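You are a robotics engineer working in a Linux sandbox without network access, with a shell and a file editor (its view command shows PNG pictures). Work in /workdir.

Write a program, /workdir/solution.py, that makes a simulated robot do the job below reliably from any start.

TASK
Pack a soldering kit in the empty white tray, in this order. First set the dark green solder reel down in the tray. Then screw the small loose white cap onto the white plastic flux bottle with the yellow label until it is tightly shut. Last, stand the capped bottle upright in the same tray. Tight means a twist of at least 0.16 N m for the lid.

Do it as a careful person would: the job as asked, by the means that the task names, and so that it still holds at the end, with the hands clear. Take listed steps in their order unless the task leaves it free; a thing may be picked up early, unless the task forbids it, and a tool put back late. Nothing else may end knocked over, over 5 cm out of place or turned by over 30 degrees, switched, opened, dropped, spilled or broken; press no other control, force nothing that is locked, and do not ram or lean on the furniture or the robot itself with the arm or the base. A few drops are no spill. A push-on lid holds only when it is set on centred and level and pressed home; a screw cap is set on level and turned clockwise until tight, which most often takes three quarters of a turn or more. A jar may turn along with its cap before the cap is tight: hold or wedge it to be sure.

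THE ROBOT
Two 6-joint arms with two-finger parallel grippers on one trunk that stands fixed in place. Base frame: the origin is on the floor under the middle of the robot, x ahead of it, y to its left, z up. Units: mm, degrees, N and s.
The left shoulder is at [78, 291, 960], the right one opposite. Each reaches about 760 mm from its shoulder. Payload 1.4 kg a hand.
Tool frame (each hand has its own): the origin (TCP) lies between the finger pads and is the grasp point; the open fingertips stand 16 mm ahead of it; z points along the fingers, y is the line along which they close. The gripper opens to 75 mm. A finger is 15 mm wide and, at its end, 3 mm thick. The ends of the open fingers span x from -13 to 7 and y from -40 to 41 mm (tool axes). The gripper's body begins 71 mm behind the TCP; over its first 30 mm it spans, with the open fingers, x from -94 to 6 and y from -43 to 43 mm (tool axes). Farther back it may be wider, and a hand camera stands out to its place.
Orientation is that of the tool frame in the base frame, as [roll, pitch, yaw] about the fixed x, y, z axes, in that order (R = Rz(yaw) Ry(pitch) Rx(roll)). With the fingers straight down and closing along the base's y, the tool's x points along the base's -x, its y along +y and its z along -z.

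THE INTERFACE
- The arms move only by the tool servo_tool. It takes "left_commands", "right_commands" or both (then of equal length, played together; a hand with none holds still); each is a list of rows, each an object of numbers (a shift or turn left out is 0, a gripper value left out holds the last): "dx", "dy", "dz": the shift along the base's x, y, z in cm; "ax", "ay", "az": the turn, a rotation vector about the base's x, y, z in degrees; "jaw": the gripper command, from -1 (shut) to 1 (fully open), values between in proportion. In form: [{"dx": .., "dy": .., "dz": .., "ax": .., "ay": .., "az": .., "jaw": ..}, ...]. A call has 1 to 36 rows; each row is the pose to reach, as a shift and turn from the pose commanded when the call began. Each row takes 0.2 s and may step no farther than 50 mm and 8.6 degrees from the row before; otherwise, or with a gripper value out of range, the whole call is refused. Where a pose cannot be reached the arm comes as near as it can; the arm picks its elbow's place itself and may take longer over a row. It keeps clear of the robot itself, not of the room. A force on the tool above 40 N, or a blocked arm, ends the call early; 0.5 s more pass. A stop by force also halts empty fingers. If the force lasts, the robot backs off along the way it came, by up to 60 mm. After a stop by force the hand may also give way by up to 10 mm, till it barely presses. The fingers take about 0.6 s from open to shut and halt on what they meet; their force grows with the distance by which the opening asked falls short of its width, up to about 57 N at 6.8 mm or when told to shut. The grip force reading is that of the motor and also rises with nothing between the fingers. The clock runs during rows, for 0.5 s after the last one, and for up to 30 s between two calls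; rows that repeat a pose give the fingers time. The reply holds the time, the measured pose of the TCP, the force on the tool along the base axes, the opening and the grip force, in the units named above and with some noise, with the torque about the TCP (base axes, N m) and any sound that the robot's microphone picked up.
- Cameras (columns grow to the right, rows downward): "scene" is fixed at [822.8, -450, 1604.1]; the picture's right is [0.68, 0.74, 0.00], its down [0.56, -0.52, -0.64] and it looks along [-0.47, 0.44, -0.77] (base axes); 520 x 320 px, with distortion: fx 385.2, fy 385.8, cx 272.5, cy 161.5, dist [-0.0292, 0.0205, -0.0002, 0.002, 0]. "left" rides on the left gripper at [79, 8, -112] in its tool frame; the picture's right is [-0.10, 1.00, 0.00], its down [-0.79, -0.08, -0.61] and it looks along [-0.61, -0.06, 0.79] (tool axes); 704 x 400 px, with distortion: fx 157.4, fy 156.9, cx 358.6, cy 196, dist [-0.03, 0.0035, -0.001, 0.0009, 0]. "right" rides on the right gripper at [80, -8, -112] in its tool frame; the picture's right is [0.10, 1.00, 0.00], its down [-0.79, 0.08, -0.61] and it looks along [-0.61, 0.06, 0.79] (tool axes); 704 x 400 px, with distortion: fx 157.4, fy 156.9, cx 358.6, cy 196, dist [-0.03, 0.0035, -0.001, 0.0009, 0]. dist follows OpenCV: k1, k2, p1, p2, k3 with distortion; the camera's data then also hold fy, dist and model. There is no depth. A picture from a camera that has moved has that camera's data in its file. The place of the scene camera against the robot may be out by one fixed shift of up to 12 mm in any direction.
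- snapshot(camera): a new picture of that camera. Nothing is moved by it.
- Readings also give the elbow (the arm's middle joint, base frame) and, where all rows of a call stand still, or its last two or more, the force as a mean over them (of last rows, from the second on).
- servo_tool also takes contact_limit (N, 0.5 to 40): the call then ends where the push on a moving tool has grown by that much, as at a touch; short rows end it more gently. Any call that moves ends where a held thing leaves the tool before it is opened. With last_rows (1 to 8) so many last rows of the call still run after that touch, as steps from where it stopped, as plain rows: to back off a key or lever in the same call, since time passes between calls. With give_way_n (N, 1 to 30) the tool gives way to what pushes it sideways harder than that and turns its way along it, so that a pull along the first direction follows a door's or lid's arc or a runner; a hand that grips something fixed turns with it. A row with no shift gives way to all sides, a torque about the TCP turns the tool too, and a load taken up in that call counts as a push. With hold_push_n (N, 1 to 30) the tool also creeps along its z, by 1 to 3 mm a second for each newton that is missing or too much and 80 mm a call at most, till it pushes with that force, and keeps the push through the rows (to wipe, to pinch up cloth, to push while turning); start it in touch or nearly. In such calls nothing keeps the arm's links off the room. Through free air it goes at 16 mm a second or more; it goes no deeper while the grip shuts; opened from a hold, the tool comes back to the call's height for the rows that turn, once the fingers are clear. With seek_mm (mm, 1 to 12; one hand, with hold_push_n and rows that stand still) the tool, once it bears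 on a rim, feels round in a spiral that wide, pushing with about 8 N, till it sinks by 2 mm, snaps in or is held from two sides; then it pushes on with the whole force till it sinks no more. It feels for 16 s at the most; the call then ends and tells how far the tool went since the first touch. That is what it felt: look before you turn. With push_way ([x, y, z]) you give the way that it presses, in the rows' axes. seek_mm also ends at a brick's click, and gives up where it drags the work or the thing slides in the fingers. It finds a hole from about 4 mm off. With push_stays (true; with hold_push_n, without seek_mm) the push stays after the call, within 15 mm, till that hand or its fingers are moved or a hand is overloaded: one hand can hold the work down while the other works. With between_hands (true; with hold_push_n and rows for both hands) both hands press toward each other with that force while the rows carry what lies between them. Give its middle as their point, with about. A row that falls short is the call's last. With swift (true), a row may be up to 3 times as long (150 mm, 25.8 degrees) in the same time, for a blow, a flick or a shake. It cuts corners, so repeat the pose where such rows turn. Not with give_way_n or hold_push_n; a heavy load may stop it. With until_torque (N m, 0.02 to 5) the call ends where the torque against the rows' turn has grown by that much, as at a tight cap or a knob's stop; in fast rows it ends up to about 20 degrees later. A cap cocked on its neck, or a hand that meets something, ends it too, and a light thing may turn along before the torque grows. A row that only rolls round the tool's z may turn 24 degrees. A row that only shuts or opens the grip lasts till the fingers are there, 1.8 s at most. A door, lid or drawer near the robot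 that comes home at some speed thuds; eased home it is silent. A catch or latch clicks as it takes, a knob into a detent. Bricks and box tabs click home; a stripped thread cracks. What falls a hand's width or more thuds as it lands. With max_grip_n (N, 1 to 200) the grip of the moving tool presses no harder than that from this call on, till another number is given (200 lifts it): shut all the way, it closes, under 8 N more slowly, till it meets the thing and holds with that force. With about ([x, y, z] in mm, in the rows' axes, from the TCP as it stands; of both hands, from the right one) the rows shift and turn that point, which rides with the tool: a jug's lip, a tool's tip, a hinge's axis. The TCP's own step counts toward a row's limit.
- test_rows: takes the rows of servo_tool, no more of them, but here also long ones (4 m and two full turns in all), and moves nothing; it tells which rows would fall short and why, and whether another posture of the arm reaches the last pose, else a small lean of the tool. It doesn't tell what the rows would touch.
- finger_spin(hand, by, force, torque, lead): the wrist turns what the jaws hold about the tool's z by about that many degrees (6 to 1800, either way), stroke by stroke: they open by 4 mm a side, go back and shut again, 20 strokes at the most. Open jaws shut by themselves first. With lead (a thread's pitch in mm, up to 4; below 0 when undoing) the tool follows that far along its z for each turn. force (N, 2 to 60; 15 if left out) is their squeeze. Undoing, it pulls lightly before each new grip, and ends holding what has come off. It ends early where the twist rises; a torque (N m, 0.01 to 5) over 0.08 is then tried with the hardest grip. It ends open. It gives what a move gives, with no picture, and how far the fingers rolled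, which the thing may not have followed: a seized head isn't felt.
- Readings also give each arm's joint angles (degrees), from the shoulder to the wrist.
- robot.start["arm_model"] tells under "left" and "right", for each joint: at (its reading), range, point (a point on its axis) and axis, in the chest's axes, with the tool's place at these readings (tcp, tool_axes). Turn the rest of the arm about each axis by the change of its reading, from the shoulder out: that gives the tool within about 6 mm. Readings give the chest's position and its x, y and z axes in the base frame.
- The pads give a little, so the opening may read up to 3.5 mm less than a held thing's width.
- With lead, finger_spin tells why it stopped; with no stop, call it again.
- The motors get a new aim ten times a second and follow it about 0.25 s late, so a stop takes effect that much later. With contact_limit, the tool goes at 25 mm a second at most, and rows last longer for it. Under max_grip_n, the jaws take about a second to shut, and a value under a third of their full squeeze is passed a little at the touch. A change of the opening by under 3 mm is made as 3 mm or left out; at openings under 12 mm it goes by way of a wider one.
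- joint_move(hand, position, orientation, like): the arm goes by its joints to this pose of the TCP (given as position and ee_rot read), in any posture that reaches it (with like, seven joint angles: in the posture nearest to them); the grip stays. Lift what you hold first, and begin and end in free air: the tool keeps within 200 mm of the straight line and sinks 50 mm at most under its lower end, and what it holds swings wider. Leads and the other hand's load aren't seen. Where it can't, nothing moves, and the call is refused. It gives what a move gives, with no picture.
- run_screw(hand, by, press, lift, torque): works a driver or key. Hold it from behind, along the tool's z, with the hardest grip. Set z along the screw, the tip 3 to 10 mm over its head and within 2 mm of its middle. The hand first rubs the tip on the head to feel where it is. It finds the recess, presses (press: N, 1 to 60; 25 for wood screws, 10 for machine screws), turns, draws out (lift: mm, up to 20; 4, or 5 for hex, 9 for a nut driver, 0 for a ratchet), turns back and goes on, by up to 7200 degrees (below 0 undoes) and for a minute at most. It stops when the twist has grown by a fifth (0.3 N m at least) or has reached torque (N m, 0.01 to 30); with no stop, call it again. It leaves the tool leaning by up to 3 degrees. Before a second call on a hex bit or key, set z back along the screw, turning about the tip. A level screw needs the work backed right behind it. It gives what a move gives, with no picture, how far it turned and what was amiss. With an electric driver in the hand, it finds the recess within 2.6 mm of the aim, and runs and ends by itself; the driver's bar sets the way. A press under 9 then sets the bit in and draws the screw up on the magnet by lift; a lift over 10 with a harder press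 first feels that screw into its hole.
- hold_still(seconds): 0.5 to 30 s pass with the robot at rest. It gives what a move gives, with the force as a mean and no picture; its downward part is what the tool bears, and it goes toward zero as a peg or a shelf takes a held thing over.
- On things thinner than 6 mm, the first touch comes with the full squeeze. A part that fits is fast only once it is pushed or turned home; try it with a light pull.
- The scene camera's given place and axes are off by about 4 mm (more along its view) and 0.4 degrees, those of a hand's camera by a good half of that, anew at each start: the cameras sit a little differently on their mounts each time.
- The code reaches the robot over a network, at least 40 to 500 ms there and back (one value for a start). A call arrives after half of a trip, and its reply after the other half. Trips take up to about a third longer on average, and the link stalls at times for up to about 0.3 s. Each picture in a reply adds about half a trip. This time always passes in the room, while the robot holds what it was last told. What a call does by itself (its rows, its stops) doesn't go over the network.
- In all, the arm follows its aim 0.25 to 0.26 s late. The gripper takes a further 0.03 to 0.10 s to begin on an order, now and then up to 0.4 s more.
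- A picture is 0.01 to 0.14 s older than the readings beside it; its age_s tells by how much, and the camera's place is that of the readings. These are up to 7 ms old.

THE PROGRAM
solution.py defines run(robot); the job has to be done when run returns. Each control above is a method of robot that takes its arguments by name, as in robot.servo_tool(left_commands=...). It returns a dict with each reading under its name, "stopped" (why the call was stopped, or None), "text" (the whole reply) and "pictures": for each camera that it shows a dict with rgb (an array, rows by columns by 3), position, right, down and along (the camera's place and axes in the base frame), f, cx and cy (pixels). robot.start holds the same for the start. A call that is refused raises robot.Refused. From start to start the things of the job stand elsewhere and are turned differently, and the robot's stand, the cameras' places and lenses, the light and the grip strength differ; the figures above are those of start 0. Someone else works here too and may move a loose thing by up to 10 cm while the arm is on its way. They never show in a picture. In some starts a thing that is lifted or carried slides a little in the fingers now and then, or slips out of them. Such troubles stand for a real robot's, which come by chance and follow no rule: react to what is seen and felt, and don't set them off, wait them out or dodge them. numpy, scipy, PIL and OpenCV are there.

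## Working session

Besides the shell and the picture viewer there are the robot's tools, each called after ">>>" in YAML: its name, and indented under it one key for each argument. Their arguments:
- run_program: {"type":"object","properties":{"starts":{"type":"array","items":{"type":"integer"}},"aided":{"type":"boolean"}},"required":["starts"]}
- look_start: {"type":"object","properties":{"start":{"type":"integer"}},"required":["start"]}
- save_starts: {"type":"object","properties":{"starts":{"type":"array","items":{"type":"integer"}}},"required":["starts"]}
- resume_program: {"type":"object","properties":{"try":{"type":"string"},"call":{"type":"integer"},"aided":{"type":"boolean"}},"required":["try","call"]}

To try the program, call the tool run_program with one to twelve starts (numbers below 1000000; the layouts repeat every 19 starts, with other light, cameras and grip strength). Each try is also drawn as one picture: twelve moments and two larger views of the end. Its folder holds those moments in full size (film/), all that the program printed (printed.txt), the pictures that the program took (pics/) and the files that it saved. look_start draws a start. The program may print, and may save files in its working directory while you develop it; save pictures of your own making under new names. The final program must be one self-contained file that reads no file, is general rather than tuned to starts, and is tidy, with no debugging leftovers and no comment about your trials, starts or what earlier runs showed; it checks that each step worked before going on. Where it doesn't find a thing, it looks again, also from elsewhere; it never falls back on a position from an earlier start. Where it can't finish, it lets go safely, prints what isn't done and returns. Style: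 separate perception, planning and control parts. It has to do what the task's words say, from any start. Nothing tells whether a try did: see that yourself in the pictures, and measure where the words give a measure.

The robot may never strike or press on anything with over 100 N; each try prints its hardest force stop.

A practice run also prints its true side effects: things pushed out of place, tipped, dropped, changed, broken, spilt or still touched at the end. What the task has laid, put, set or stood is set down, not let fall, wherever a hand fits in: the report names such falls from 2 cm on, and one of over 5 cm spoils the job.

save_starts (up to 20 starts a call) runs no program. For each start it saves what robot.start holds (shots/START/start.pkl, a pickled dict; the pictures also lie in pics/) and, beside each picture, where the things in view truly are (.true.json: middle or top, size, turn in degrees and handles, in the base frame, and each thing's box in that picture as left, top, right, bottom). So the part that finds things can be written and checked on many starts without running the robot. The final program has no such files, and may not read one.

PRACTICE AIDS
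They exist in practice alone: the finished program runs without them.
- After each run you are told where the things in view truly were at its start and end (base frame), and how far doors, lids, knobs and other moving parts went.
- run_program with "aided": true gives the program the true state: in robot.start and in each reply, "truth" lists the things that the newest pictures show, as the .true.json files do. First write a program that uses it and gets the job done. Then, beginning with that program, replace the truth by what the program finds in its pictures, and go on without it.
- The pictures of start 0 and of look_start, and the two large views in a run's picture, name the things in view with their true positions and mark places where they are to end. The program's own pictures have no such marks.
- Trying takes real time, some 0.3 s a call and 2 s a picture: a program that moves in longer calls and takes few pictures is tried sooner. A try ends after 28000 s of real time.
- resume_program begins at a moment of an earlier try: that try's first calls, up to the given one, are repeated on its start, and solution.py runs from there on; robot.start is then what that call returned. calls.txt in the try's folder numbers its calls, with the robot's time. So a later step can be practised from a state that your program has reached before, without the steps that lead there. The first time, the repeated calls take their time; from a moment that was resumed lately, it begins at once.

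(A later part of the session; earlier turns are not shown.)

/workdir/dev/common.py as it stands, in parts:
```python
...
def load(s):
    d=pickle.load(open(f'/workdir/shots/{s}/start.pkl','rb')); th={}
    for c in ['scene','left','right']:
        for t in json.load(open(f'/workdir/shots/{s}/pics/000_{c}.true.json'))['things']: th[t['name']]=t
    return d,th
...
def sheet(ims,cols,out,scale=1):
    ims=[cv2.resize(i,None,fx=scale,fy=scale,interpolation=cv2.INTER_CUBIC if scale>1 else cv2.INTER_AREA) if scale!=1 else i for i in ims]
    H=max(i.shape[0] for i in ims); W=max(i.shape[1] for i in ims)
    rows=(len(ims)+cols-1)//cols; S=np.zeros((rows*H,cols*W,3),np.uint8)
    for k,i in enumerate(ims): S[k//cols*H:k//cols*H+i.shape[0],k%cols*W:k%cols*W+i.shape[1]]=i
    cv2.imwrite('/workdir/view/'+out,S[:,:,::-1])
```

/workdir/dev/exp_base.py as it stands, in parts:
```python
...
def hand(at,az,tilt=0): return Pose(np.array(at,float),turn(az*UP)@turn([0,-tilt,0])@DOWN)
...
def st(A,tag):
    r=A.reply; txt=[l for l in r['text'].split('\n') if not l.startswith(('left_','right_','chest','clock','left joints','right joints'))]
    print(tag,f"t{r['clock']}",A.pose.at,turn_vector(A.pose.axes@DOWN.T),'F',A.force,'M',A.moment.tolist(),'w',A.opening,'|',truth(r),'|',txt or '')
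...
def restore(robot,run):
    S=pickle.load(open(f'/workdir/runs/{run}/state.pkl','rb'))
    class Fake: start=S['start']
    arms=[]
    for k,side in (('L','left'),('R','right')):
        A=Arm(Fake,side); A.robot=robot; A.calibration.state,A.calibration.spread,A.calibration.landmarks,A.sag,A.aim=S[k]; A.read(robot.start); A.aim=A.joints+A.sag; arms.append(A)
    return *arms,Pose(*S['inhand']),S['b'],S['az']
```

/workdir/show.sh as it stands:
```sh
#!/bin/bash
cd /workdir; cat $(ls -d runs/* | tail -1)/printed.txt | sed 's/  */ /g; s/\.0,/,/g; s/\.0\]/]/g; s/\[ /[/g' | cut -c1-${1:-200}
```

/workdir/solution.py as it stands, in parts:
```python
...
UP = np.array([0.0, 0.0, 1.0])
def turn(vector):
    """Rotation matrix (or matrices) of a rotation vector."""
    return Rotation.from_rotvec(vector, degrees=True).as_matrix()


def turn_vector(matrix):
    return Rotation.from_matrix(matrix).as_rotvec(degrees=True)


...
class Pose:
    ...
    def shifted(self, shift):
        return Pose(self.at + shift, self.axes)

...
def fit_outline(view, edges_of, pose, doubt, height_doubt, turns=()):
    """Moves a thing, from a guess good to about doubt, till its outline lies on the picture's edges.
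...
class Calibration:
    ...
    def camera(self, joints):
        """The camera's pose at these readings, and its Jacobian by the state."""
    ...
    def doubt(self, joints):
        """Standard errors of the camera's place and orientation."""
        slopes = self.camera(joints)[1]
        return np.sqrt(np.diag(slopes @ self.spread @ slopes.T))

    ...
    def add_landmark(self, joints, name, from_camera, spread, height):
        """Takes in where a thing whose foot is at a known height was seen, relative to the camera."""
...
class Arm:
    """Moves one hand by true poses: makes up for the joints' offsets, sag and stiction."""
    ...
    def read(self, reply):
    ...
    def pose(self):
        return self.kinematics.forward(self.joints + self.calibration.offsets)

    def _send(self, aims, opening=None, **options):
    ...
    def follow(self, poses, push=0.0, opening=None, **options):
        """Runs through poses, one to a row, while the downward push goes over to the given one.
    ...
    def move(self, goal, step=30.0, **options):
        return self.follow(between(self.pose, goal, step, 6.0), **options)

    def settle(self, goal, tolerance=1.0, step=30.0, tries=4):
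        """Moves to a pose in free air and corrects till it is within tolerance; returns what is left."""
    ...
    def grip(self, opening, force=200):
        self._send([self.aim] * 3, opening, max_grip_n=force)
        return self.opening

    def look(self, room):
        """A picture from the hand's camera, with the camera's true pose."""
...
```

```bash
cd /workdir; cat > dev/exp4.py <<'EOF'
def run(robot):
    L,R,inhand,b,az=restore(robot,'004_start0')
    L.aim=pickle.load(open('/workdir/runs/004_start0/state.pkl','rb'))['L'][4]
    def over(z,yaw): 
        h=hand([0,0,0],az+yaw); return h.shifted(np.array([b[0],b[1],z])-(h*inhand).at)
    def rel():
        T={t['name']:t for t in L.reply['truth']}; return (T['lid']['yaw']-T['flux bottle']['yaw'])%360
    L.move(over(868,0),step=2); st(L,'down')
    z=868.
    L.follow([over(z,0)]*6,push=10)
    for stroke in range(2):
        L.follow([over(z-k/25,-5*k) for k in range(1,26)],push=10); z-=1; st(L,f'turn{stroke} rel {rel()}')
        L.follow([over(z,-125)]*4,push=0); L.grip(44)
        L.follow([over(z,-125+5*k) for k in range(1,22 if stroke else 26)]); L.settle(over(z,-20 if stroke else 0),1.5); L.grip(0)
        if not stroke: L.follow([over(z,0)]*4,push=10)
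    for f in (5,10,15,20,25,30):
        L.follow([over(z,-20)]*8,push=f); st(L,f'push {f} rel {rel()}'); yaw=-20
        for i in range(4):
            L.follow([over(z,yaw-2.5*k) for k in range(1,6)],push=f); yaw-=12.5; st(L,f'  t{f} rel {rel()}')
        L.follow([over(z,yaw)]*8,push=0); st(L,f'rel {rel()}'); L.grip(44)
        L.follow([over(z,yaw+5*k) for k in range(1,11)]); L.settle(over(z,-20),1.5); L.grip(0)
    # free run for the friction baseline
    L.grip(44); yaw=-20
    for i in range(4):
        L.follow([over(z,yaw-2.5*k) for k in range(1,6)]); yaw-=12.5; st(L,f'  free rel {rel()}')
EOF
cat src/p*.py dev/exp_base.py dev/exp4.py > solution.py
```

```text
(no output)
```

>>> resume_program:
  try: "004_start0"
  call: 36
  aided: true

```text
start 0: the program ran to its end; ended at 185 s after 83 calls; force stops 0; side effects: none; picture: runs/007_start0/film.png
truly, at the start (base frame, mm): solder reel middle [483.0, -223.0, 772.0], turned 173.0 degrees; parts tray middle [512.0, -75.0, 765.0], turned 81.0 degrees; flux bottle middle [423.0, 121.0, 814.0], turned -31.0 degrees; lid middle [432.0, 270.0, 758.0], turned -90.0 degrees; calibration plate middle [657.0, 95.0, 757.0], turned -86.0 degrees
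truly, at the end (base frame, mm): solder reel middle [483.0, -223.0, 772.0], turned 173.0 degrees; parts tray middle [512.0, -75.0, 765.0], turned 81.0 degrees; flux bottle middle [423.0, 121.0, 814.0], turned 40.0 degrees; lid middle [423.0, 121.0, 874.0], turned 103.0 degrees; calibration plate middle [657.0, 95.0, 757.0], turned -86.0 degrees; power board middle [707.0, 232.0, 781.0], turned -90.0 degrees; plug-in relay middle [705.0, -35.0, 759.0], turned -70.0 degrees; power board middle [707.0, 305.0, 781.0], turned -92.0 degrees; tool drawer middle [542.0, -103.0, 578.0], slid to 0.0 (shut 0.0, open 380.0); board tray middle [707.0, 305.0, 761.0], turned -90.0 degrees; tester hood middle [723.0, -215.0, 837.0], turned to -0.0 degrees (shut 0.0, open 92.0); plug-in relay middle [725.0, 294.0, 771.0], turned -92.0 degrees; power board middle [707.0, 378.0, 781.0], turned -89.0 degrees; plug-in relay middle [725.0, 368.0, 771.0], turned -89.0 degrees; test button middle [705.0, -360.0, 794.0], slid to -0.0 (shut 0.0, open 3.0)
truly, parts that move: tool drawer slides from 0 (shut) to 380 (open) mm: 0 at the start, 0 to 0 on the way, 0 at the end; tester hood turns from 0 (shut) to 92 (open) degrees: -0 at the start, -0 to -0 on the way, -0 at the end; test button slides from 0 (shut) to 3 (open) mm: -0 at the start, -0 to -0 on the way, -0 at the end
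] y109.0 t1  lid [424.0, 121.0, 874.0] y178.0 t1  | 
  t25 rel 68.0 t148.3 [422.  125.6 886.6] [  0.6   1.  -37.6] F [-1.7  0.7 21. ] M [-0.05, -0.27, 0.12] w 26.2 | flux [422.0, 123.0, 814.0] y97.0 t1  lid [423.0, 123.0, 874.0] y165.0 t1  | 
  t25 rel 69.0 t149.9 [423.1 128.6 886.5] [  0.8   0.8 -50. ] F [ 0.8  1.6 22.1] M [-0.04, -0.18, 0.11] w 26.2 | flux [423.0, 127.0, 814.0] y84.0 t1  lid [424.0, 126.0, 874.0] y153.0 t1  | 
rel 69.0 t152.1 [423.1 126.2 890.2] [  0.8   0.6 -51. ] F [ 5.5 -2.9  0.3] M [0.05, 0.0, 0.01] w 26.2 | flux [422.0, 124.0, 814.0] y83.0 t1  lid [424.0, 123.0, 874.0] y152.0 t1  | 
push 30 rel 68.0 t160.3 [424.  125.1 885.5] [ 0.3  0.1 -1.2] F [-2.6  0.8 26.8] M [-0.25, -0.06, 0.03] w 26.2 | flux [422.0, 123.0, 814.0] y84.0 t1  lid [421.0, 122.0, 874.0] y152.0 t1  | 
  t30 rel 64.0 t161.9 [424.5 125.  884.6] [ -0.3   0.9 -11.9] F [-0.7  0.7 28.6] M [-0.08, -0.05, 0.14] w 26.2 | flux [423.0, 123.0, 814.0] y78.0 t1  lid [423.0, 123.0, 873.0] y142.0 t1  | 
  t30 rel 62.0 t163.5 [424.8 123.5 884.9] [ -0.6   0.9 -24.4] F [-0.3  1.3 27.5] M [-0.02, 0.03, 0.2] w 26.2 | flux [424.0, 123.0, 814.0] y67.0 t0  lid [424.0, 122.0, 873.0] y129.0 t0  | 
  t30 rel 62.0 t165.2 [424.5 121.5 885.2] [ -0.9   0.3 -37.4] F [ 2.6 -1.1 25.8] M [0.07, 0.16, 0.2] w 26.2 | flux [424.0, 121.0, 814.0] y54.0 t1  lid [424.0, 121.0, 873.0] y116.0 t1  | 
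  t30 rel 63.0 t166.7 [423.  119.7 885.2] [ -1.3   0.3 -49.7] F [ 1.  -1.  27.3] M [0.15, 0.12, 0.16] w 26.2 | flux [423.0, 119.0, 814.0] y41.0 t1  lid [423.0, 119.0, 873.0] y104.0 t1  | 
rel 63.0 t168.9 [423.1 121.2 890.6] [ -0.7  -0.1 -50.8] F [-4.6  2.3 -1.1] M [-0.06, 0.02, 0.01] w 26.2 | flux [422.0, 121.0, 815.0] y40.0 t1  lid [421.0, 120.0, 874.0] y103.0 t1  | 
  free rel 63.0 t180.3 [425.  124.3 888.9] [  0.1   0.  -13.3] F [-5.   2.8 -0.8] M [-0.03, -0.02, 0.04] w 44.1 | flux [423.0, 121.0, 814.0] y40.0 t0  lid [423.0, 121.0, 874.0] y103.0 t0  | 
  free rel 63.0 t181.8 [424.9 123.3 889.6] [ -0.    0.1 -25.8] F [-1.7 -0.1  0.5] M [-0.01, 0.07, 0.06] w 44.1 | flux [423.0, 121.0, 814.0] y40.0 t0  lid [423.0, 121.0, 874.0] y103.0 t0  | 
  free rel 63.0 t183.4 [423.9 123.9 887.6] [  0.1   0.4 -38.3] F [ 1.8 -0.2 -0.5] M [-0.06, -0.04, 0.06] w 44.1 | flux [423.0, 121.0, 814.0] y40.0 t0  lid [423.0, 121.0, 874.0] y103.0 t0  | 
  free rel 63.0 t185.0 [426.7 122.5 890.3] [ -0.2  -0.1 -50.8] F [ 4.4 -1.3  0.6] M [-0.01, 0.0, 0.06] w 44.1 | flux [423.0, 121.0, 814.0] y40.0 t0  lid [423.0, 121.0, 874.0] y103.0 t0  |
```

```bash
cd /workdir; ./show.sh 200 | sed 's/\[42[0-9]\.[0-9]* 1[12][0-9]\.[0-9]* 8/[8/'
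```

```text
down t38.9 [891.6] [-0.1 -0.1 18.6] F [2.8 -2.1 2.9] M [0.07, -0.06, 0.03] w 26.6 | flux [423, 120, 814] y-31.0 t0 lid [423, 120, 877] y-72.0 t0 | 
turn0 rel 198.0 t46.3 [889.4] [-0.7 0.5 -106. ] F [4.2 -1.4 9.8] M [0.01, -0.01, 0.07] w 26.6 | flux [423, 120, 814] y-34.0 t0 lid [424, 120, 875] y164.0 t1 | 
turn1 rel 77.0 t64.1 [886.6] [-0.1 0.2 -105.7] F [4.4 -2.2 7.3] M [0.03, -0.09, 0.09] w 26.2 | flux [425, 120, 814] y-37.0 t0 lid [425, 119, 874] y40.0 t1 | 
push 5 rel 77.0 t75.9 [889.2] [-0.1 -0.3 -1. ] F [2.8 -1.9 3.6] M [-0.02, 0.03, -0.05] w 26.2 | flux [422, 119, 814] y-37.0 t0 lid [422, 119, 874] y40.0 t0 | 
 t5 rel 77.0 t77.5 [889.2] [-0. 0. -13.1] F [2.8 -0.4 5.4] M [-0.04, 0.07, 0.09] w 26.2 | flux [423, 121, 814] y-49.0 t0 lid [423, 121, 874] y28.0 t0 | 
 t5 rel 76.0 t79.0 [888.9] [-0.1 -0.1 -25.7] F [-2.1 2.1 5.5] M [-0.02, 0.05, 0.06] w 26.2 | flux [424, 121, 814] y-61.0 t0 lid [424, 121, 874] y15.0 t0 | 
 t5 rel 76.0 t80.6 [889.3] [-0.1 -0.1 -38.2] F [2.3 -1. 3.6] M [-0.03, 0.03, 0.05] w 26.2 | flux [425, 119, 814] y-73.0 t0 lid [425, 120, 874] y3.0 t0 | 
 t5 rel 76.0 t82.2 [889.4] [-0.3 -0.3 -50.7] F [6.6 -2.8 6.1] M [0.02, 0.09, 0.07] w 26.2 | flux [424, 119, 814] y-86.0 t0 lid [424, 119, 874] y-10.0 t0 | 
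rel 76.0 t84.4 [889.9] [-0.2 -0.2 -51. ] F [-2. 1.9 0. ] M [-0.02, -0.01, 0.05] w 26.2 | flux [424, 119, 814] y-86.0 t0 lid [424, 119, 874] y-10.0 t0 | 
push 10 rel 76.0 t92.6 [887.8] [0.1 0.1 -1.2] F [2.5 -1.3 11.2] M [0.02, -0.08, -0.02] w 26.6 | flux [425, 119, 814] y-86.0 t0 lid [426, 119, 874] y-10.0 t0 | 
 t10 rel 76.0 t94.2 [887.9] [0.1 0.3 -12.9] F [-0.4 0.7 9. ] M [0.02, 0, 0.08] w 26.6 | flux [425, 122, 814] y-97.0 t0 lid [426, 122, 874] y-21.0 t1 | 
 t10 rel 75.0 t95.7 [888. ] [0.4 0.4 -25.3] F [-4.5 5. 7.7] M [0, -0.1, 0.07] w 26.6 | flux [427, 123, 814] y-109.0 t1 lid [427, 123, 874] y-34.0 t1 | 
 t10 rel 74.0 t97.3 [887.9] [0.3 -0.3 -38.1] F [-0.7 2.1 6.8] M [0.05, -0.05, 0.1] w 26.6 | flux [429, 123, 814] y-121.0 t0 lid [429, 123, 874] y-47.0 t0 | 
 t10 rel 75.0 t98.9 [888. ] [-0. -0.4 -50.2] F [4. -0.8 9.4] M [0.04, 0.04, 0.06] w 26.6 | flux [429, 120, 814] y-134.0 t0 lid [429, 120, 874] y-59.0 t0 | 
rel 74.0 t101.0 [889.6] [-0. -0.4 -51. ] F [4.7 -2. 0.2] M [0.02, -0.01, 0.02] w 26.6 | flux [427, 119, 814] y-134.0 t0 lid [427, 119, 874] y-60.0 t0 | 
push 15 rel 74.0 t109.7 [888.1] [-0.1 -0.3 -1.2] F [3. -2.6 13.6] M [0.01, 0.03, 0.07] w 26.6 | flux [427, 119, 814] y-134.0 t0 lid [427, 119, 874] y-60.0 t0 | 
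 t15 rel 71.0 t111.3 [887.8] [-0.1 0.2 -12.9] F [-6.6 4. 12.5] M [-0.03, -0.12, 0.19] w 26.6 | flux [428, 120, 814] y-142.0 t0 lid [428, 120, 874] y-71.0 t0 | 
 t15 rel 70.0 t112.9 [888. ] [-0.3 0.2 -25.1] F [-0.4 0.5 13.7] M [-0.02, 0.01, 0.09] w 26.6 | flux [428, 120, 814] y-153.0 t0 lid [429, 120, 874] y-83.0 t0 | 
 t15 rel 70.0 t114.5 [888. ] [-0.4 -0. -37.6] F [4.6 -1.4 13.3] M [0.01, 0.05, 0.08] w 26.6 | flux [428, 119, 814] y-166.0 t0 lid [428, 119, 874] y-96.0 t0 | 
 t15 rel 71.0 t116.0 [888. ] [-0.5 0. -50.3] F [4.4 -1.3 13.9] M [0.01, 0.04, 0.11] w 26.6 | flux [428, 117, 814] y-179.0 t0 lid [428, 117, 874] y-108.0 t0 | 
rel 70.0 t118.2 [890.6] [-0.2 -0.3 -51. ] F [7.2 -4.2 0.1] M [0.04, 0.01, 0.06] w 26.6 | flux [427, 117, 814] y-179.0 t0 lid [427, 117, 874] y-109.0 t0 | 
push 20 rel 70.0 t126.9 [886.6] [0.3 -0.1 -1.2] F [1.9 -1.3 17.2] M [0.21, 0, 0.01] w 26.6 | flux [429, 118, 814] y-179.0 t2 lid [428, 120, 874] y-109.0 t2 | 
 t20 rel 70.0 t128.4 [886.2] [0.4 0.7 -12.9] F [-3.5 1.3 17.7] M [0.19, -0.11, 0.15] w 26.6 | flux [426, 119, 814] y169.0 t2 lid [427, 121, 874] y-121.0 t2 | 
 t20 rel 70.0 t130.0 [886.2] [0.6 1.2 -25.2] F [-2.1 0.9 19.2] M [0.14, -0.26, 0.16] w 26.6 | flux [425, 121, 814] y157.0 t1 lid [426, 122, 874] y-133.0 t2 | 
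 t20 rel 70.0 t131.6 [886.8] [0.7 1.2 -37.6] F [1.9 0.4 16.8] M [0.08, -0.25, 0.12] w 26.6 | flux [424, 124, 814] y145.0 t2 lid [426, 124, 874] y-145.0 t2 | 
 t20 rel 69.0 t133.2 [886.5] [1.2 1. -50.1] F [2.6 1.6 17.4] M [0.04, -0.25, 0.1] w 26.6 | flux [426, 126, 814] y133.0 t1 lid [427, 125, 874] y-158.0 t1 | 
rel 70.0 t135.4 [889.3] [0.1 0. -51. ] F [1.1 1.1 0.3] M [0.1, 0.03, 0.02] w 26.6 | flux [427, 117, 815] y131.0 t2 lid [429, 118, 874] y-159.0 t2 | 
push 25 rel 69.0 t143.6 [886.3] [0.1 -0.4 -1.2] F [0.2 -0.2 22.9] M [0.13, 0.01, 0.05] w 26.2 | flux [426, 117, 814] y132.0 t1 lid [425, 118, 874] y-159.0 t2 | 
 t25 rel 68.0 t145.2 [886.1] [0.3 0.6 -12.6] F [-3.9 1.4 24.1] M [0.16, -0.12, 0.1] w 26.2 | flux [424, 118, 814] y122.0 t1 lid [425, 119, 874] y-170.0 t2 | 
 t25 rel 69.0 t146.8 [886.1] [0.4 1. -25.1] F [-1.4 1.2 22.9] M [0.09, -0.27, 0.12] w 26.2 | flux [422, 120, 814] y109.0 t1 lid [424, 121, 874] y178.0 t1 | 
 t25 rel 68.0 t148.3 [886.6] [0.6 1. -37.6] F [-1.7 0.7 21. ] M [-0.05, -0.27, 0.12] w 26.2 | flux [422, 123, 814] y97.0 t1 lid [423, 123, 874] y165.0 t1 | 
 t25 rel 69.0 t149.9 [886.5] [0.8 0.8 -50. ] F [0.8 1.6 22.1] M [-0.04, -0.18, 0.11] w 26.2 | flux [423, 127, 814] y84.0 t1 lid [424, 126, 874] y153.0 t1 | 
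rel 69.0 t152.1 [890.2] [0.8 0.6 -51. ] F [5.5 -2.9 0.3] M [0.05, 0, 0.01] w 26.2 | flux [422, 124, 814] y83.0 t1 lid [424, 123, 874] y152.0 t1 | 
push 30 rel 68.0 t160.3 [885.5] [0.3 0.1 -1.2] F [-2.6 0.8 26.8] M [-0.25, -0.06, 0.03] w 26.2 | flux [422, 123, 814] y84.0 t1 lid [421, 122, 874] y152.0 t1 | 
 t30 rel 64.0 t161.9 [884.6] [-0.3 0.9 -11.9] F [-0.7 0.7 28.6] M [-0.08, -0.05, 0.14] w 26.2 | flux [423, 123, 814] y78.0 t1 lid [423, 123, 873] y142.0 t1 | 
 t30 rel 62.0 t163.5 [884.9] [-0.6 0.9 -24.4] F [-0.3 1.3 27.5] M [-0.02, 0.03, 0.2] w 26.2 | flux [424, 123, 814] y67.0 t0 lid [424, 122, 873] y129.0 t0 | 
 t30 rel 62.0 t165.2 [885.2] [-0.9 0.3 -37.4] F [2.6 -1.1 25.8] M [0.07, 0.16, 0.2] w 26.2 | flux [424, 121, 814] y54.0 t1 lid [424, 121, 873] y116.0 t1 | 
 t30 rel 63.0 t166.7 [885.2] [-1.3 0.3 -49.7] F [1. -1. 27.3] M [0.15, 0.12, 0.16] w 26.2 | flux [423, 119, 814] y41.0 t1 lid [423, 119, 873] y104.0 t1 | 
rel 63.0 t168.9 [890.6] [-0.7 -0.1 -50.8] F [-4.6 2.3 -1.1] M [-0.06, 0.02, 0.01] w 26.2 | flux [422, 121, 815] y40.0 t1 lid [421, 120, 874] y103.0 t1 | 
 free rel 63.0 t180.3 [888.9] [0.1 0. -13.3] F [-5. 2.8 -0.8] M [-0.03, -0.02, 0.04] w 44.1 | flux [423, 121, 814] y40.0 t0 lid [423, 121, 874] y103.0 t0 | 
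 free rel 63.0 t181.8 [889.6] [-0. 0.1 -25.8] F [-1.7 -0.1 0.5] M [-0.01, 0.07, 0.06] w 44.1 | flux [423, 121, 814] y40.0 t0 lid [423, 121, 874] y103.0 t0 | 
 free rel 63.0 t183.4 [887.6] [0.1 0.4 -38.3] F [1.8 -0.2 -0.5] M [-0.06, -0.04, 0.06] w 44.1 | flux [423, 121, 814] y40.0 t0 lid [423, 121, 874] y103.0 t0 | 
 free rel 63.0 t185.0 [890.3] [-0.2 -0.1 -50.8] F [4.4 -1.3 0.6] M [-0.01, 0, 0.06] w 44.1 | flux [423, 121, 814] y40.0 t0 lid [423, 121, 874] y103.0 t0 | 
```

```bash
cd /workdir; cat > dev/exp5.py <<'EOF'
def run(robot):
    L=Arm(robot,'left'); R=Arm(robot,'right'); room=np.eye(3)
    T={t['name']:t for t in robot.start['truth']}
    P={n:Pose(np.array([*t['centre'][:2],750.]),turn(t['yaw']*UP)) for n,t in T.items()}
    ED={'parts tray':(tray_edges,[UP]),'lid':(cap_edges,()),'flux bottle':(bottle_edges,())}
    def see(A,names):
        v=A.look(room)
        for n in names:
            d=A.calibration.doubt(A.joints); s=fit_outline(v,ED[n][0],P[n],4+2*d[:2].max(),2+d[2],ED[n][1])
            if s and s.support>0.65 and s.visible>0.6:
                A.calibration.add_landmark(A.joints,n,s.pose.at-v.pose.at,s.spread,750.)
        print('   cal',A.calibration.state[:9],A.calibration.doubt(A.joints))
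    see(L,['lid','flux bottle'])
    L.move(hand([400,220,960],-20,35)); see(L,['lid','flux bottle'])
    L.move(hand([432,270,900],40)); see(L,['lid','flux bottle'])
    L.move(hand([520,270,1000],0,60))
    L.settle(hand([600,100,1000],-20,90)); 
    log=[]
    def shot(tag):
        p=robot.snapshot(camera='right')['pictures']['right']; v=R.look(room)
        log.append((tag,p,v.pose.at,v.pose.axes,L.pose.at,L.pose.axes,L.opening))
    R.move(hand([400,-300,1000],30,30)); R.look(room)
    R.move(hand([470,-60,1050],75,60)); shot('side')
    L.grip(27); shot('side27')
    R.move(hand([380,-200,1100],45,40))
    L.settle(hand([420,130,1000],0,0)); R.move(hand([400,-40,1090],75,60)); shot('side down')
    L.settle(hand([420,130,1000],70,0)); shot('back down')
    L.settle(hand([420,130,1000],-105,0)); shot('front down')
    L.settle(hand([420,130,1000],0,0)); L.grip(75)
    pickle.dump(log,open('geo.pkl','wb'))
    L.move(hand([560,330,950],0,45))
    for a,h0 in ((85,112),(72,85),(60,55)):
        L.move(hand([620,340,750+h0+30],4,a))
        L.settle(hand([620,340,750+h0],4,a))
        for h in np.arange(h0,h0-45,-4):
            g=hand([620,340,750+h],4,a); L.move(g,step=2)
            cam=L.calibration.camera(L.joints)[0].at
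            print(a,h,'lag',L.pose.at-g.at,'turn',turn_vector(L.pose.axes@g.axes.T),'cam h',round(cam[2]-750,1),L.force,L.reply['stopped'])
            if L.pose.at[2]-g.at[2]>8 or L.force[2]>20: break
        L.move(hand([620,340,750+h0+30],4,a))
EOF
cat src/p*.py dev/exp_base.py dev/exp5.py > solution.py
```

```text
(no output)
```

>>> run_program:
  starts: [0]
  aided: true

```text
start 0: the program crashed; ended at 31 s after 28 calls; force stops 0; side effects: none; picture: runs/008_start0/film.png
truly, at the start (base frame, mm): solder reel middle [483.0, -223.0, 772.0], turned 173.0 degrees; parts tray middle [512.0, -75.0, 765.0], turned 81.0 degrees; flux bottle middle [423.0, 121.0, 814.0], turned -31.0 degrees; lid middle [432.0, 270.0, 758.0], turned -90.0 degrees; calibration plate middle [657.0, 95.0, 757.0], turned -86.0 degrees
truly, at the end (base frame, mm): solder reel middle [483.0, -223.0, 772.0], turned 173.0 degrees; parts tray middle [512.0, -75.0, 765.0], turned 81.0 degrees; flux bottle middle [423.0, 121.0, 814.0], turned -31.0 degrees; lid middle [432.0, 270.0, 758.0], turned -90.0 degrees; calibration plate middle [657.0, 95.0, 757.0], turned -86.0 degrees; power board middle [707.0, 232.0, 781.0], turned -90.0 degrees; plug-in relay middle [705.0, -35.0, 759.0], turned -70.0 degrees; power board middle [707.0, 305.0, 781.0], turned -92.0 degrees; plug-in relay middle [725.0, 294.0, 771.0], turned -92.0 degrees; board tray middle [707.0, 305.0, 761.0], turned -90.0 degrees; power board middle [707.0, 378.0, 781.0], turned -89.0 degrees; plug-in relay middle [725.0, 368.0, 771.0], turned -89.0 degrees; tester hood middle [723.0, -215.0, 837.0], turned to -0.0 degrees (shut 0.0, open 92.0)
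truly, parts that move: inspect button slides from 0 (shut) to 3 (open) mm: -0 at the start, -0 to -0 on the way, -0 at the end; read code button slides from 0 (shut) to 3 (open) mm: -0 at the start, -0 to -0 on the way, -0 at the end; tester hood turns from 0 (shut) to 92 (open) degrees: -0 at the start, -0 to -0 on the way, -0 at the end; test button slides from 0 (shut) to 3 (open) mm: -0 at the start, -0 to -0 on the way, -0 at the end
   cal [-0.3 -0.1 -0.1 -0.   0.6  0.3  0.  -0.  -0. ] [6.9 7.7 4.2 0.3 0.3 0.3]
   cal [-0.1 -0.7 -0.2  0.7  0.6  0.4 -0.4  0.   0.1] [4.5 3.5 1.8 0.2 0.2 0.2]
   cal [-0.3 -0.5 -0.4  0.7  0.5  0.2 -1.  -0.3  0.2] [3.4 3.2 2.6 0.2 0.2 0.2]
Traceback (most recent call last):
  File "solution.py", line 778, in run
    L.settle(hand([420,130,1000],70,0)); shot('back down')
    ~~~~~~~~^^^^^^^^^^^^^^^^^^^^^^^^^^^
  File "solution.py", line 660, in settle
    self.move(goal, step)
    ~~~~~~~~~^^^^^^^^^^^^
  File "solution.py", line 655, in move
    return self.follow(between(self.pose, goal, step, 6.0), **options)
           ~~~~~~~~~~~^^^^^^^^^^^^^^^^^^^^^^^^^^^^^^^^^^^^^^^^^^^^^^^^
  File "solution.py", line 650, in follow
    if self._send(aims[first:first + 36], opening, **options):
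       ~~~~~~~~~~^^^^^^^^^^^^^^^^^^^^^^^^^^^^^^^^^^^^^^^^^^^^
  File "solution.py", line 627, in _send
    self.read(self.robot.servo_tool(**{f"{self.side}_commands": rows}, **options))
              ~~~~~~~~~~~~~~~~~~~~~^^^^^^^^^^^^^^^^^^^^^^^^^^^^^^^^^^^^^^^^^^^^^^
Refused: row 1 steps farther than a row can; nothing moved
```

```bash
cd /workdir; cat runs/008_start0/calls.txt | cut -c1-260 | tail -14; ls runs/008_start0/pics; cd dev; python3 -c "
from common import *
import glob
fs=sorted(glob.glob('../runs/008_start0/pics/*_right.png'))
sheet([cv2.imread(f)[:,:,::-1] for f in fs[2::2]],1,'a.png',1.4); print(fs)"
```

```text
14 17.9 s snapshot
15 18.0 s snapshot
16 19.5 s servo_tool
17 19.6 s snapshot
18 19.6 s snapshot
19 21.5 s servo_tool
20 25.3 s servo_tool
21 26.1 s servo_tool
22 26.8 s servo_tool
23 27.6 s servo_tool
24 29.4 s servo_tool
25 29.4 s snapshot
26 29.5 s snapshot
27 30.8 s servo_tool
000_left.json
000_left.png
000_right.json
000_right.png
000_scene.json
000_scene.png
001_left.json
001_left.png
003_left.json
003_left.png
006_left.json
006_left.png
014_right.json
014_right.png
017_right.json
017_right.png
018_right.json
018_right.png
020_right.json
020_right.png
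021_right.json
021_right.png
029_right.json
029_right.png
030_right.json
030_right.png
['../runs/008_start0/pics/000_right.png', '../runs/008_start0/pics/014_right.png', '../runs/008_start0/pics/017_right.png', '../runs/008_start0/pics/018_right.png', '../runs/008_start0/pics/020_right.png', '../runs/008_start0/pics/021_right.png', '../runs/008_start0/pics/029_right.png', '../runs/008_start0/pics/030_right.png']
```

View /workdir/view/a.png

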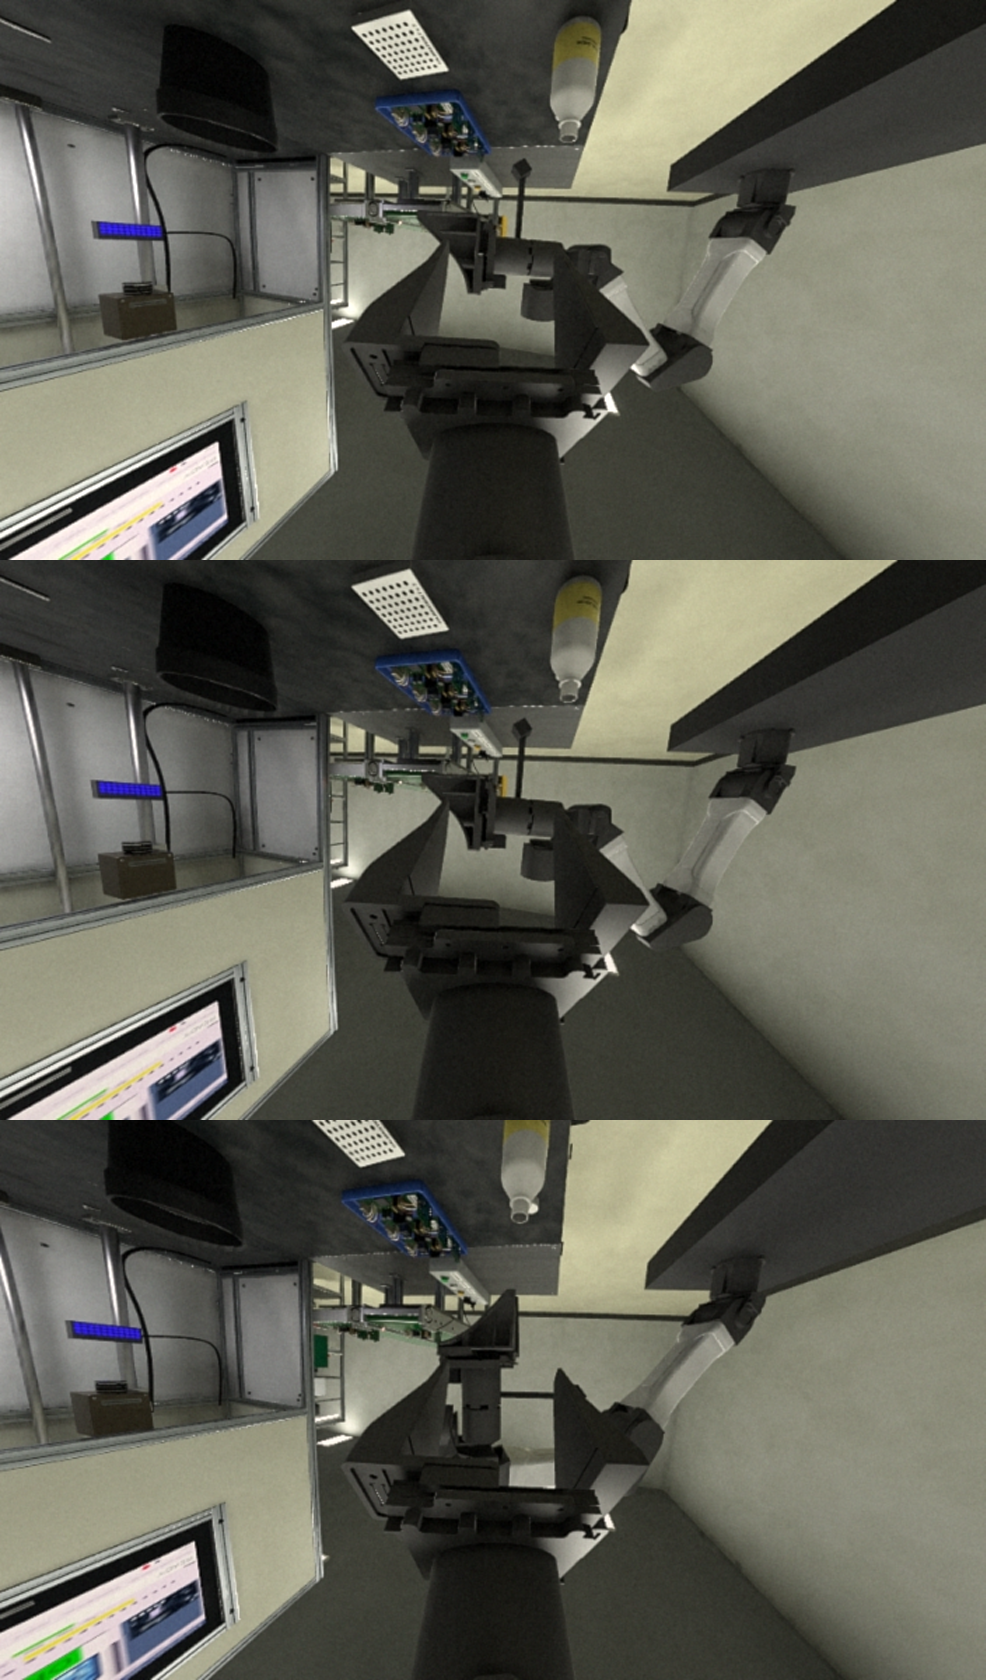

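```bash
cd /workdir; python3 - <<'EOF'
s=open('dev/exp5.py').read()
a=s.index("    L.settle(hand([600,100,1000],-20,90))"); b=s.index("    L.move(hand([560,330,950],0,45))")
s=s[:a]+"""    L.settle(hand([420,130,1000],0,0)); st(L,'a')
    R.move(hand([400,-300,1000],30,30)); R.move(hand([400,-40,1090],75,60)); st(R,'r')
    L.move(hand([420,130,1000],70,0)); st(L,'b'); print(L.reply['text'],L.aim,L.joints)
    L._send([L.aim]); print(L.reply['text'],L.aim,L.joints)
    R.move(hand([400,-300,1000],30,30))
"""+s[b:]
open('dev/exp5.py','w').write(s)
EOF
cat src/p*.py dev/exp_base.py dev/exp5.py > solution.py
```

```text
(no output)
```

>>> run_program:
  starts: [0]
  aided: true

```text
start 0: the program crashed; ended at 23 s after 16 calls; force stops 0; side effects: none; picture: runs/009_start0/film.png
truly, at the start (base frame, mm): solder reel middle [483.0, -223.0, 772.0], turned 173.0 degrees; parts tray middle [512.0, -75.0, 765.0], turned 81.0 degrees; flux bottle middle [423.0, 121.0, 814.0], turned -31.0 degrees; lid middle [432.0, 270.0, 758.0], turned -90.0 degrees; calibration plate middle [657.0, 95.0, 757.0], turned -86.0 degrees
truly, at the end (base frame, mm): solder reel middle [483.0, -223.0, 772.0], turned 173.0 degrees; parts tray middle [512.0, -75.0, 765.0], turned 81.0 degrees; flux bottle middle [423.0, 121.0, 814.0], turned -31.0 degrees; lid middle [432.0, 270.0, 758.0], turned -90.0 degrees; calibration plate middle [657.0, 95.0, 757.0], turned -86.0 degrees; power board middle [707.0, 232.0, 781.0], turned -90.0 degrees; tester hood middle [723.0, -215.0, 837.0], turned to -0.0 degrees (shut 0.0, open 92.0); test button middle [705.0, -360.0, 794.0], slid to -0.0 (shut 0.0, open 3.0); power board middle [707.0, 305.0, 781.0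], turned -92.0 degrees; plug-in relay middle [705.0, -35.0, 759.0], turned -70.0 degrees; plug-in relay middle [725.0, 294.0, 771.0], turned -92.0 degrees; board tray middle [707.0, 305.0, 761.0], turned -90.0 degrees; power board middle [707.0, 378.0, 781.0], turned -89.0 degrees; plug-in relay middle [725.0, 368.0, 771.0], turned -89.0 degrees
truly, parts that move: inspect button slides from 0 (shut) to 3 (open) mm: -0 at the start, -0 to -0 on the way, -0 at the end; read code button slides from 0 (shut) to 3 (open) mm: -0 at the start, -0 to -0 on the way, -0 at the end; calibrate button slides from 0 (shut) to 3 (open) mm: -0 at the start, -0 to -0 on the way, -0 at the end; tester hood turns from 0 (shut) to 92 (open) degrees: -0 at the start, -0 to -0 on the way, -0 at the end; test button slides from 0 (shut) to 3 (open) mm: -0 at the start, -0 to -0 on the way, -0 at the end
tact_force: [-3.8, -1.1, -2.7]
right_moment: [0.0, 0.01, -0.05]
right_grip_width: 74.9
right_grip_force: 0.1
right_joint angles: [24.5, 3.7, 0.0, 92.2, 36.6, 48.2, -31.3]
right_elbow: [94.2, -285.0, 1222.8]
left joints allow a turn about the tool's z of: [10.0, -90.0]
chest position: [0.1, 0.0, 960.0]
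chest axes: [[1.0, 0.0, 0.0], [0.0, 1.0, 0.0], [0.0, 0.0, 1.0]] [ 21.3  47.4  32.2 110.9  84.5  91.3] [21.8 37.2 52.2 87.8 92.3 29.9]
clock: 20.3
left_position: [423.8, 138.0, 990.3]
left_ee_rot: [179.4, 3.6, -171.9]
left_contact_force: [-0.2, -0.8, -1.5]
left_mean force: [0.8, -0.51, -1.25]
left_moment: [-0.06, 0.01, -0.01]
left_grip_width: 74.9
left_grip_force: 0.1
left_joint angles: [21.8, 37.2, 0.0, 52.2, 87.8, 92.3, 29.9]
left_elbow: [227.0, 232.9, 1170.0]
right_position: [402.0, -40.9, 1086.4]
right_ee_rot: [179.7, 59.8, -105.2]
right_contact_force: [-4.1, -2.2, -2.7]
right_mean force: [-3.39, -1.16, -2.4]
right_moment: [-0.02, 0.0, 0.0]
right_grip_width: 74.9
right_grip_force: 0.0
right_joint angles: [24.5, 3.7, 0.0, 92.1, 36.6, 48.2, -31.3]
right_elbow: [94.2, -285.0, 1222.8]
left joints allow a turn about the tool's z of: [10.0, -90.0]
chest position: [0.1, 0.0, 960.0]
chest axes: [[1.0, 0.0, 0.0], [0.0, 1.0, 0.0], [0.0, 0.0, 1.0]] [ 21.3  47.4  32.2 110.9  84.5  91.3] [21.8 37.2 52.1 87.8 92.3 29.9]
Traceback (most recent call last):
  File "solution.py", line 773, in run
    L.move(hand([560,330,950],0,45))
    ~~~~~~^^^^^^^^^^^^^^^^^^^^^^^^^^
  File "solution.py", line 655, in move
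    return self.follow(between(self.pose, goal, step, 6.0), **options)
           ~~~~~~~~~~~^^^^^^^^^^^^^^^^^^^^^^^^^^^^^^^^^^^^^^^^^^^^^^^^
  File "solution.py", line 650, in follow
    if self._send(aims[first:first + 36], opening, **options):
       ~~~~~~~~~~^^^^^^^^^^^^^^^^^^^^^^^^^^^^^^^^^^^^^^^^^^^^
  File "solution.py", line 627, in _send
    self.read(self.robot.servo_tool(**{f"{self.side}_commands": rows}, **options))
              ~~~~~~~~~~~~~~~~~~~~~^^^^^^^^^^^^^^^^^^^^^^^^^^^^^^^^^^^^^^^^^^^^^^
Refused: row 1 steps farther than a row can; nothing moved
```

```bash
cd /workdir; ./show.sh 400 | grep -v "^right_\|^chest"
```

```text
 cal [-0.2 -0.1 -0.1 0. 0.6 0.3 0. -0. -0. ] [6.9 7.7 4.2 0.3 0.3 0.3]
 cal [0.1 -0.6 -0.2 0.7 0.6 0.5 -0.3 0. 0.1] [4.5 3.5 1.8 0.2 0.2 0.2]
 cal [0. -0.5 -0.3 0.7 0.6 0.4 -0.7 -0. 0.1] [3.4 3.2 2.6 0.2 0.2 0.2]
a t13.8 [422.2 139.6 994.1] [0.2 -3.5 0.1] F [4.1 -1.5 2.6] M [0.06, -0.01, -0.03] w 74.9 | flux [423, 121, 814] y-31.0 t0 lid [432, 270, 758] y-90.0 t0 | ['left hand out of reach, approached as far as the arm can: row 1 (row 1: joint 4 at its end (1 is at the shoulder); short by 7.0 mm and 2.0 degrees)']
r t18.5 [401.4 -41.6 1085.4] [39. -50.5 67.4] F [-7.7 -1.7 -6.1] M [0, -0.08, -0.07] w 74.9 | flux [423, 121, 814] y-31.0 t0 lid [432, 270, 758] y-90.0 t0 | 
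b t19.5 [422.3 140. 994.3] [1.3 -3.9 8.5] F [-3.3 1.4 -4.4] M [-0.08, 0, -0.11] w 74.9 | flux [423, 121, 814] y-31.0 t0 lid [432, 270, 758] y-90.0 t0 | ['left hand out of reach, approached as far as the arm can: row 2 (row 2: joint 4 at its end (1 is at the shoulder); short by 3.0 mm and 3.0 degrees)']
clock: 19.5
left_position: [423.7, 138, 990.1]
left_ee_rot: [179.4, 3.6, -171.9]
left_contact_force: [-3.3, 1.4, -4.4]
left_moment: [-0.08, 0, -0.11]
left_grip_width: 74.9
left_grip_force: 0.1
left_joint angles: [21.8, 37.2, 0, 52.2, 87.8, 92.4, 29.9]
left_elbow: [227, 232.9, 1170]
left hand out of reach, approached as far as the arm can: row 2 (row 2: joint 4 at its end (1 is at the shoulder); short by 3.0 mm and 3.0 degrees)
left joints allow a turn about the tool's z of: [10, -90]
clock: 20.3
left_position: [423.8, 138, 990.3]
left_ee_rot: [179.4, 3.6, -171.9]
left_contact_force: [-0.2, -0.8, -1.5]
left_mean force: [0.8, -0.51, -1.25]
left_moment: [-0.06, 0.01, -0.01]
left_grip_width: 74.9
left_grip_force: 0.1
left_joint angles: [21.8, 37.2, 0, 52.2, 87.8, 92.3, 29.9]
left_elbow: [227, 232.9, 1170]
left joints allow a turn about the tool's z of: [10, -90]
Traceback (most recent call last):
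 File "solution.py", line 773, in run
 L.move(hand([560,330,950],0,45))
 ~~~~~~^^^^^^^^^^^^^^^^^^^^^^^^^^
 File "solution.py", line 655, in move
 return self.follow(between(self.pose, goal, step, 6.0), **options)
 ~~~~~~~~~~~^^^^^^^^^^^^^^^^^^^^^^^^^^^^^^^^^^^^^^^^^^^^^^^^
 File "solution.py", line 650, in follow
 if self._send(aims[first:first + 36], opening, **options):
 ~~~~~~~~~~^^^^^^^^^^^^^^^^^^^^^^^^^^^^^^^^^^^^^^^^^^^^
 File "solution.py", line 627, in _send
 self.read(self.robot.servo_tool(**{f"{self.side}_commands": rows}, **options))
 ~~~~~~~~~~~~~~~~~~~~~^^^^^^^^^^^^^^^^^^^^^^^^^^^^^^^^^^^^^^^^^^^^^^
Refused: row 1 steps farther than a row can; nothing moved
```

```bash
cd /workdir; python3 - <<'EOF'
s=open('dev/exp5.py').read()
a=s.index("    L.settle(hand([420,130,1000],0,0)); st(L,'a')"); b=s.index("    L.move(hand([560,330,950],0,45))")
s=s[:a]+s[b:]
open('dev/exp5.py','w').write(s)
EOF
cat src/p*.py dev/exp_base.py dev/exp5.py > solution.py
```

```text
(no output)
```

>>> run_program:
  starts: [0]
  aided: true

```text
start 0: the program ran to its end; ended at 45 s after 39 calls; force stops 0; side effects: board is still touched; picture: runs/010_start0/film.png
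truly, at the start (base frame, mm): solder reel middle [483.0, -223.0, 772.0], turned 173.0 degrees; parts tray middle [512.0, -75.0, 765.0], turned 81.0 degrees; flux bottle middle [423.0, 121.0, 814.0], turned -31.0 degrees; lid middle [432.0, 270.0, 758.0], turned -90.0 degrees; calibration plate middle [657.0, 95.0, 757.0], turned -86.0 degrees
truly, at the end (base frame, mm): solder reel middle [483.0, -223.0, 772.0], turned 173.0 degrees; parts tray middle [512.0, -75.0, 765.0], turned 81.0 degrees; flux bottle middle [423.0, 121.0, 814.0], turned -31.0 degrees; power board middle [692.0, 305.0, 781.0], turned -90.0 degrees; power board middle [714.0, 378.0, 781.0], turned -89.0 degrees; board tray middle [704.0, 304.0, 761.0], turned -90.0 degrees; plug-in relay middle [710.0, 295.0, 771.0], turned -90.0 degrees; plug-in relay middle [732.0, 368.0, 771.0], turned -89.0 degrees; power board middle [704.0, 231.0, 781.0], turned -90.0 degrees; inspect button middle [722.0, 490.0, 808.0], slid to -0.0 (shut 0.0, open 3.0); lid middle [432.0, 270.0, 758.0], turned -90.0 degrees; read code button middle [722.0, 555.0, 808.0], slid to -0.0 (shut 0.0, open 3.0); calibration plate middle [657.0, 95.0, 757.0], turned -86.0 degrees; calibrate button middle [722.0, 620.0, 808.0], slid to -0.0 (shut 0.0, open 3.0); blue bar lamp switch middle [722.0, 685.0, 814.0], turned to 35.0 degrees (shut -35.0, open 35.0); plug-in relay middle [705.0, -35.0, 759.0], turned -70.0 degrees
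truly, parts that move: inspect button slides from 0 (shut) to 3 (open) mm: -0 at the start, -0 to -0 on the way, -0 at the end; read code button slides from 0 (shut) to 3 (open) mm: -0 at the start, -0 to -0 on the way, -0 at the end; calibrate button slides from 0 (shut) to 3 (open) mm: -0 at the start, -0 to -0 on the way, -0 at the end; blue bar lamp switch turns from -35 (shut) to 35 (open) degrees: 35 at the start, 35 to 35 on the way, 35 at the end
   cal [-0.2 -0.1 -0.1  0.   0.6  0.3  0.  -0.  -0. ] [6.9 7.7 4.2 0.3 0.3 0.3]
   cal [ 0.  -0.5 -0.2  0.6  0.6  0.5 -0.3  0.   0. ] [4.5 3.5 1.8 0.2 0.2 0.2]
   cal [-0.1 -0.4 -0.3  0.6  0.6  0.4 -0.6 -0.   0. ] [3.4 3.2 2.6 0.2 0.2 0.2]
85 112 lag [0.3 1.3 1.5] turn [ 0.  -0.5  0.4] cam h 43.0 [ 2.6 -1.5 -0.6] None
85 108 lag [ 0.5 -1.7 -0.4] turn [-0.1 -0.2 -0.2] cam h 37.7 [-3.6  0.3  1.2] None
85 104 lag [0.9 1.2 2.2] turn [ 0.1 -0.6  0.2] cam h 35.4 [-1.6 -0.4  1.7] None
85 100 lag [ 0.3 -1.   1. ] turn [-0.  -0.2 -0.1] cam h 31.0 [-1.  -0.4  1.2] None
85 96 lag [0.8 0.7 0.1] turn [ 0.1 -0.2  0.1] cam h 26.1 [-3.5 -1.5  2.2] None
85 92 lag [1.  0.3 4.1] turn [ 0.1 -0.6 -0. ] cam h 25.4 [-5.5 -0.6  6.6] None
85 88 lag [ 3.3 -1.  10.7] turn [ 0.1 -1.7 -0. ] cam h 25.7 [-4.1 -0.6  6.2] None
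72 85 lag [1.5 0.5 1. ] turn [-0.2 -0.3  0. ] cam h 44.1 [-1.2  0.  -2. ] None
72 81 lag [ 0.4 -0.7 -1.7] turn [ 0.   0.1 -0.1] cam h 38.4 [-0.4  0.3  2.1] None
72 77 lag [-0.8  0.7 -4.4] turn [0.  0.5 0. ] cam h 32.6 [-3.  -1.3  2.7] None
72 73 lag [-1.4 -0.3 -4.1] turn [-0.1  0.6 -0.1] cam h 29.1 [-4.8 -0.9  4.1] None
72 69 lag [ 1.  -0.4 -0.7] turn [-0.   0.3 -0.1] cam h 27.8 [-2.4 -0.8  3.4] None
72 65 lag [ 1.8 -0.6  2.9] turn [-0.2 -0.3  0.1] cam h 26.0 [0.4 0.4 2.3] None
72 61 lag [ 3.  -0.3  6.2] turn [-0.1 -1.1  0. ] cam h 23.5 [-1.5 -0.5  3.7] None
72 57 lag [3.4 0.1 9.9] turn [-0.1 -1.5  0.1] cam h 22.3 [-4.5 -1.5  5.2] None
60 55 lag [ 9.1 -1.1 12.2] turn [-0.1 -2.7  0. ] cam h 47.6 [3.7 0.6 4.6] None
```

```bash
cd /workdir; ./show.sh 400 | grep -v "^right_\|^chest"
```

```text
 cal [-0.2 -0.1 -0.1 0. 0.6 0.3 0. -0. -0. ] [6.9 7.7 4.2 0.3 0.3 0.3]
 cal [0. -0.5 -0.2 0.6 0.6 0.5 -0.3 0. 0. ] [4.5 3.5 1.8 0.2 0.2 0.2]
 cal [-0.1 -0.4 -0.3 0.6 0.6 0.4 -0.6 -0. 0. ] [3.4 3.2 2.6 0.2 0.2 0.2]
85 112 lag [0.3 1.3 1.5] turn [0. -0.5 0.4] cam h 43.0 [2.6 -1.5 -0.6] None
85 108 lag [0.5 -1.7 -0.4] turn [-0.1 -0.2 -0.2] cam h 37.7 [-3.6 0.3 1.2] None
85 104 lag [0.9 1.2 2.2] turn [0.1 -0.6 0.2] cam h 35.4 [-1.6 -0.4 1.7] None
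85 100 lag [0.3 -1. 1. ] turn [-0. -0.2 -0.1] cam h 31.0 [-1. -0.4 1.2] None
85 96 lag [0.8 0.7 0.1] turn [0.1 -0.2 0.1] cam h 26.1 [-3.5 -1.5 2.2] None
85 92 lag [1. 0.3 4.1] turn [0.1 -0.6 -0. ] cam h 25.4 [-5.5 -0.6 6.6] None
85 88 lag [3.3 -1. 10.7] turn [0.1 -1.7 -0. ] cam h 25.7 [-4.1 -0.6 6.2] None
72 85 lag [1.5 0.5 1. ] turn [-0.2 -0.3 0. ] cam h 44.1 [-1.2 0. -2. ] None
72 81 lag [0.4 -0.7 -1.7] turn [0. 0.1 -0.1] cam h 38.4 [-0.4 0.3 2.1] None
72 77 lag [-0.8 0.7 -4.4] turn [0. 0.5 0. ] cam h 32.6 [-3. -1.3 2.7] None
72 73 lag [-1.4 -0.3 -4.1] turn [-0.1 0.6 -0.1] cam h 29.1 [-4.8 -0.9 4.1] None
72 69 lag [1. -0.4 -0.7] turn [-0. 0.3 -0.1] cam h 27.8 [-2.4 -0.8 3.4] None
72 65 lag [1.8 -0.6 2.9] turn [-0.2 -0.3 0.1] cam h 26.0 [0.4 0.4 2.3] None
72 61 lag [3. -0.3 6.2] turn [-0.1 -1.1 0. ] cam h 23.5 [-1.5 -0.5 3.7] None
72 57 lag [3.4 0.1 9.9] turn [-0.1 -1.5 0.1] cam h 22.3 [-4.5 -1.5 5.2] None
60 55 lag [9.1 -1.1 12.2] turn [-0.1 -2.7 0. ] cam h 47.6 [3.7 0.6 4.6] None
```

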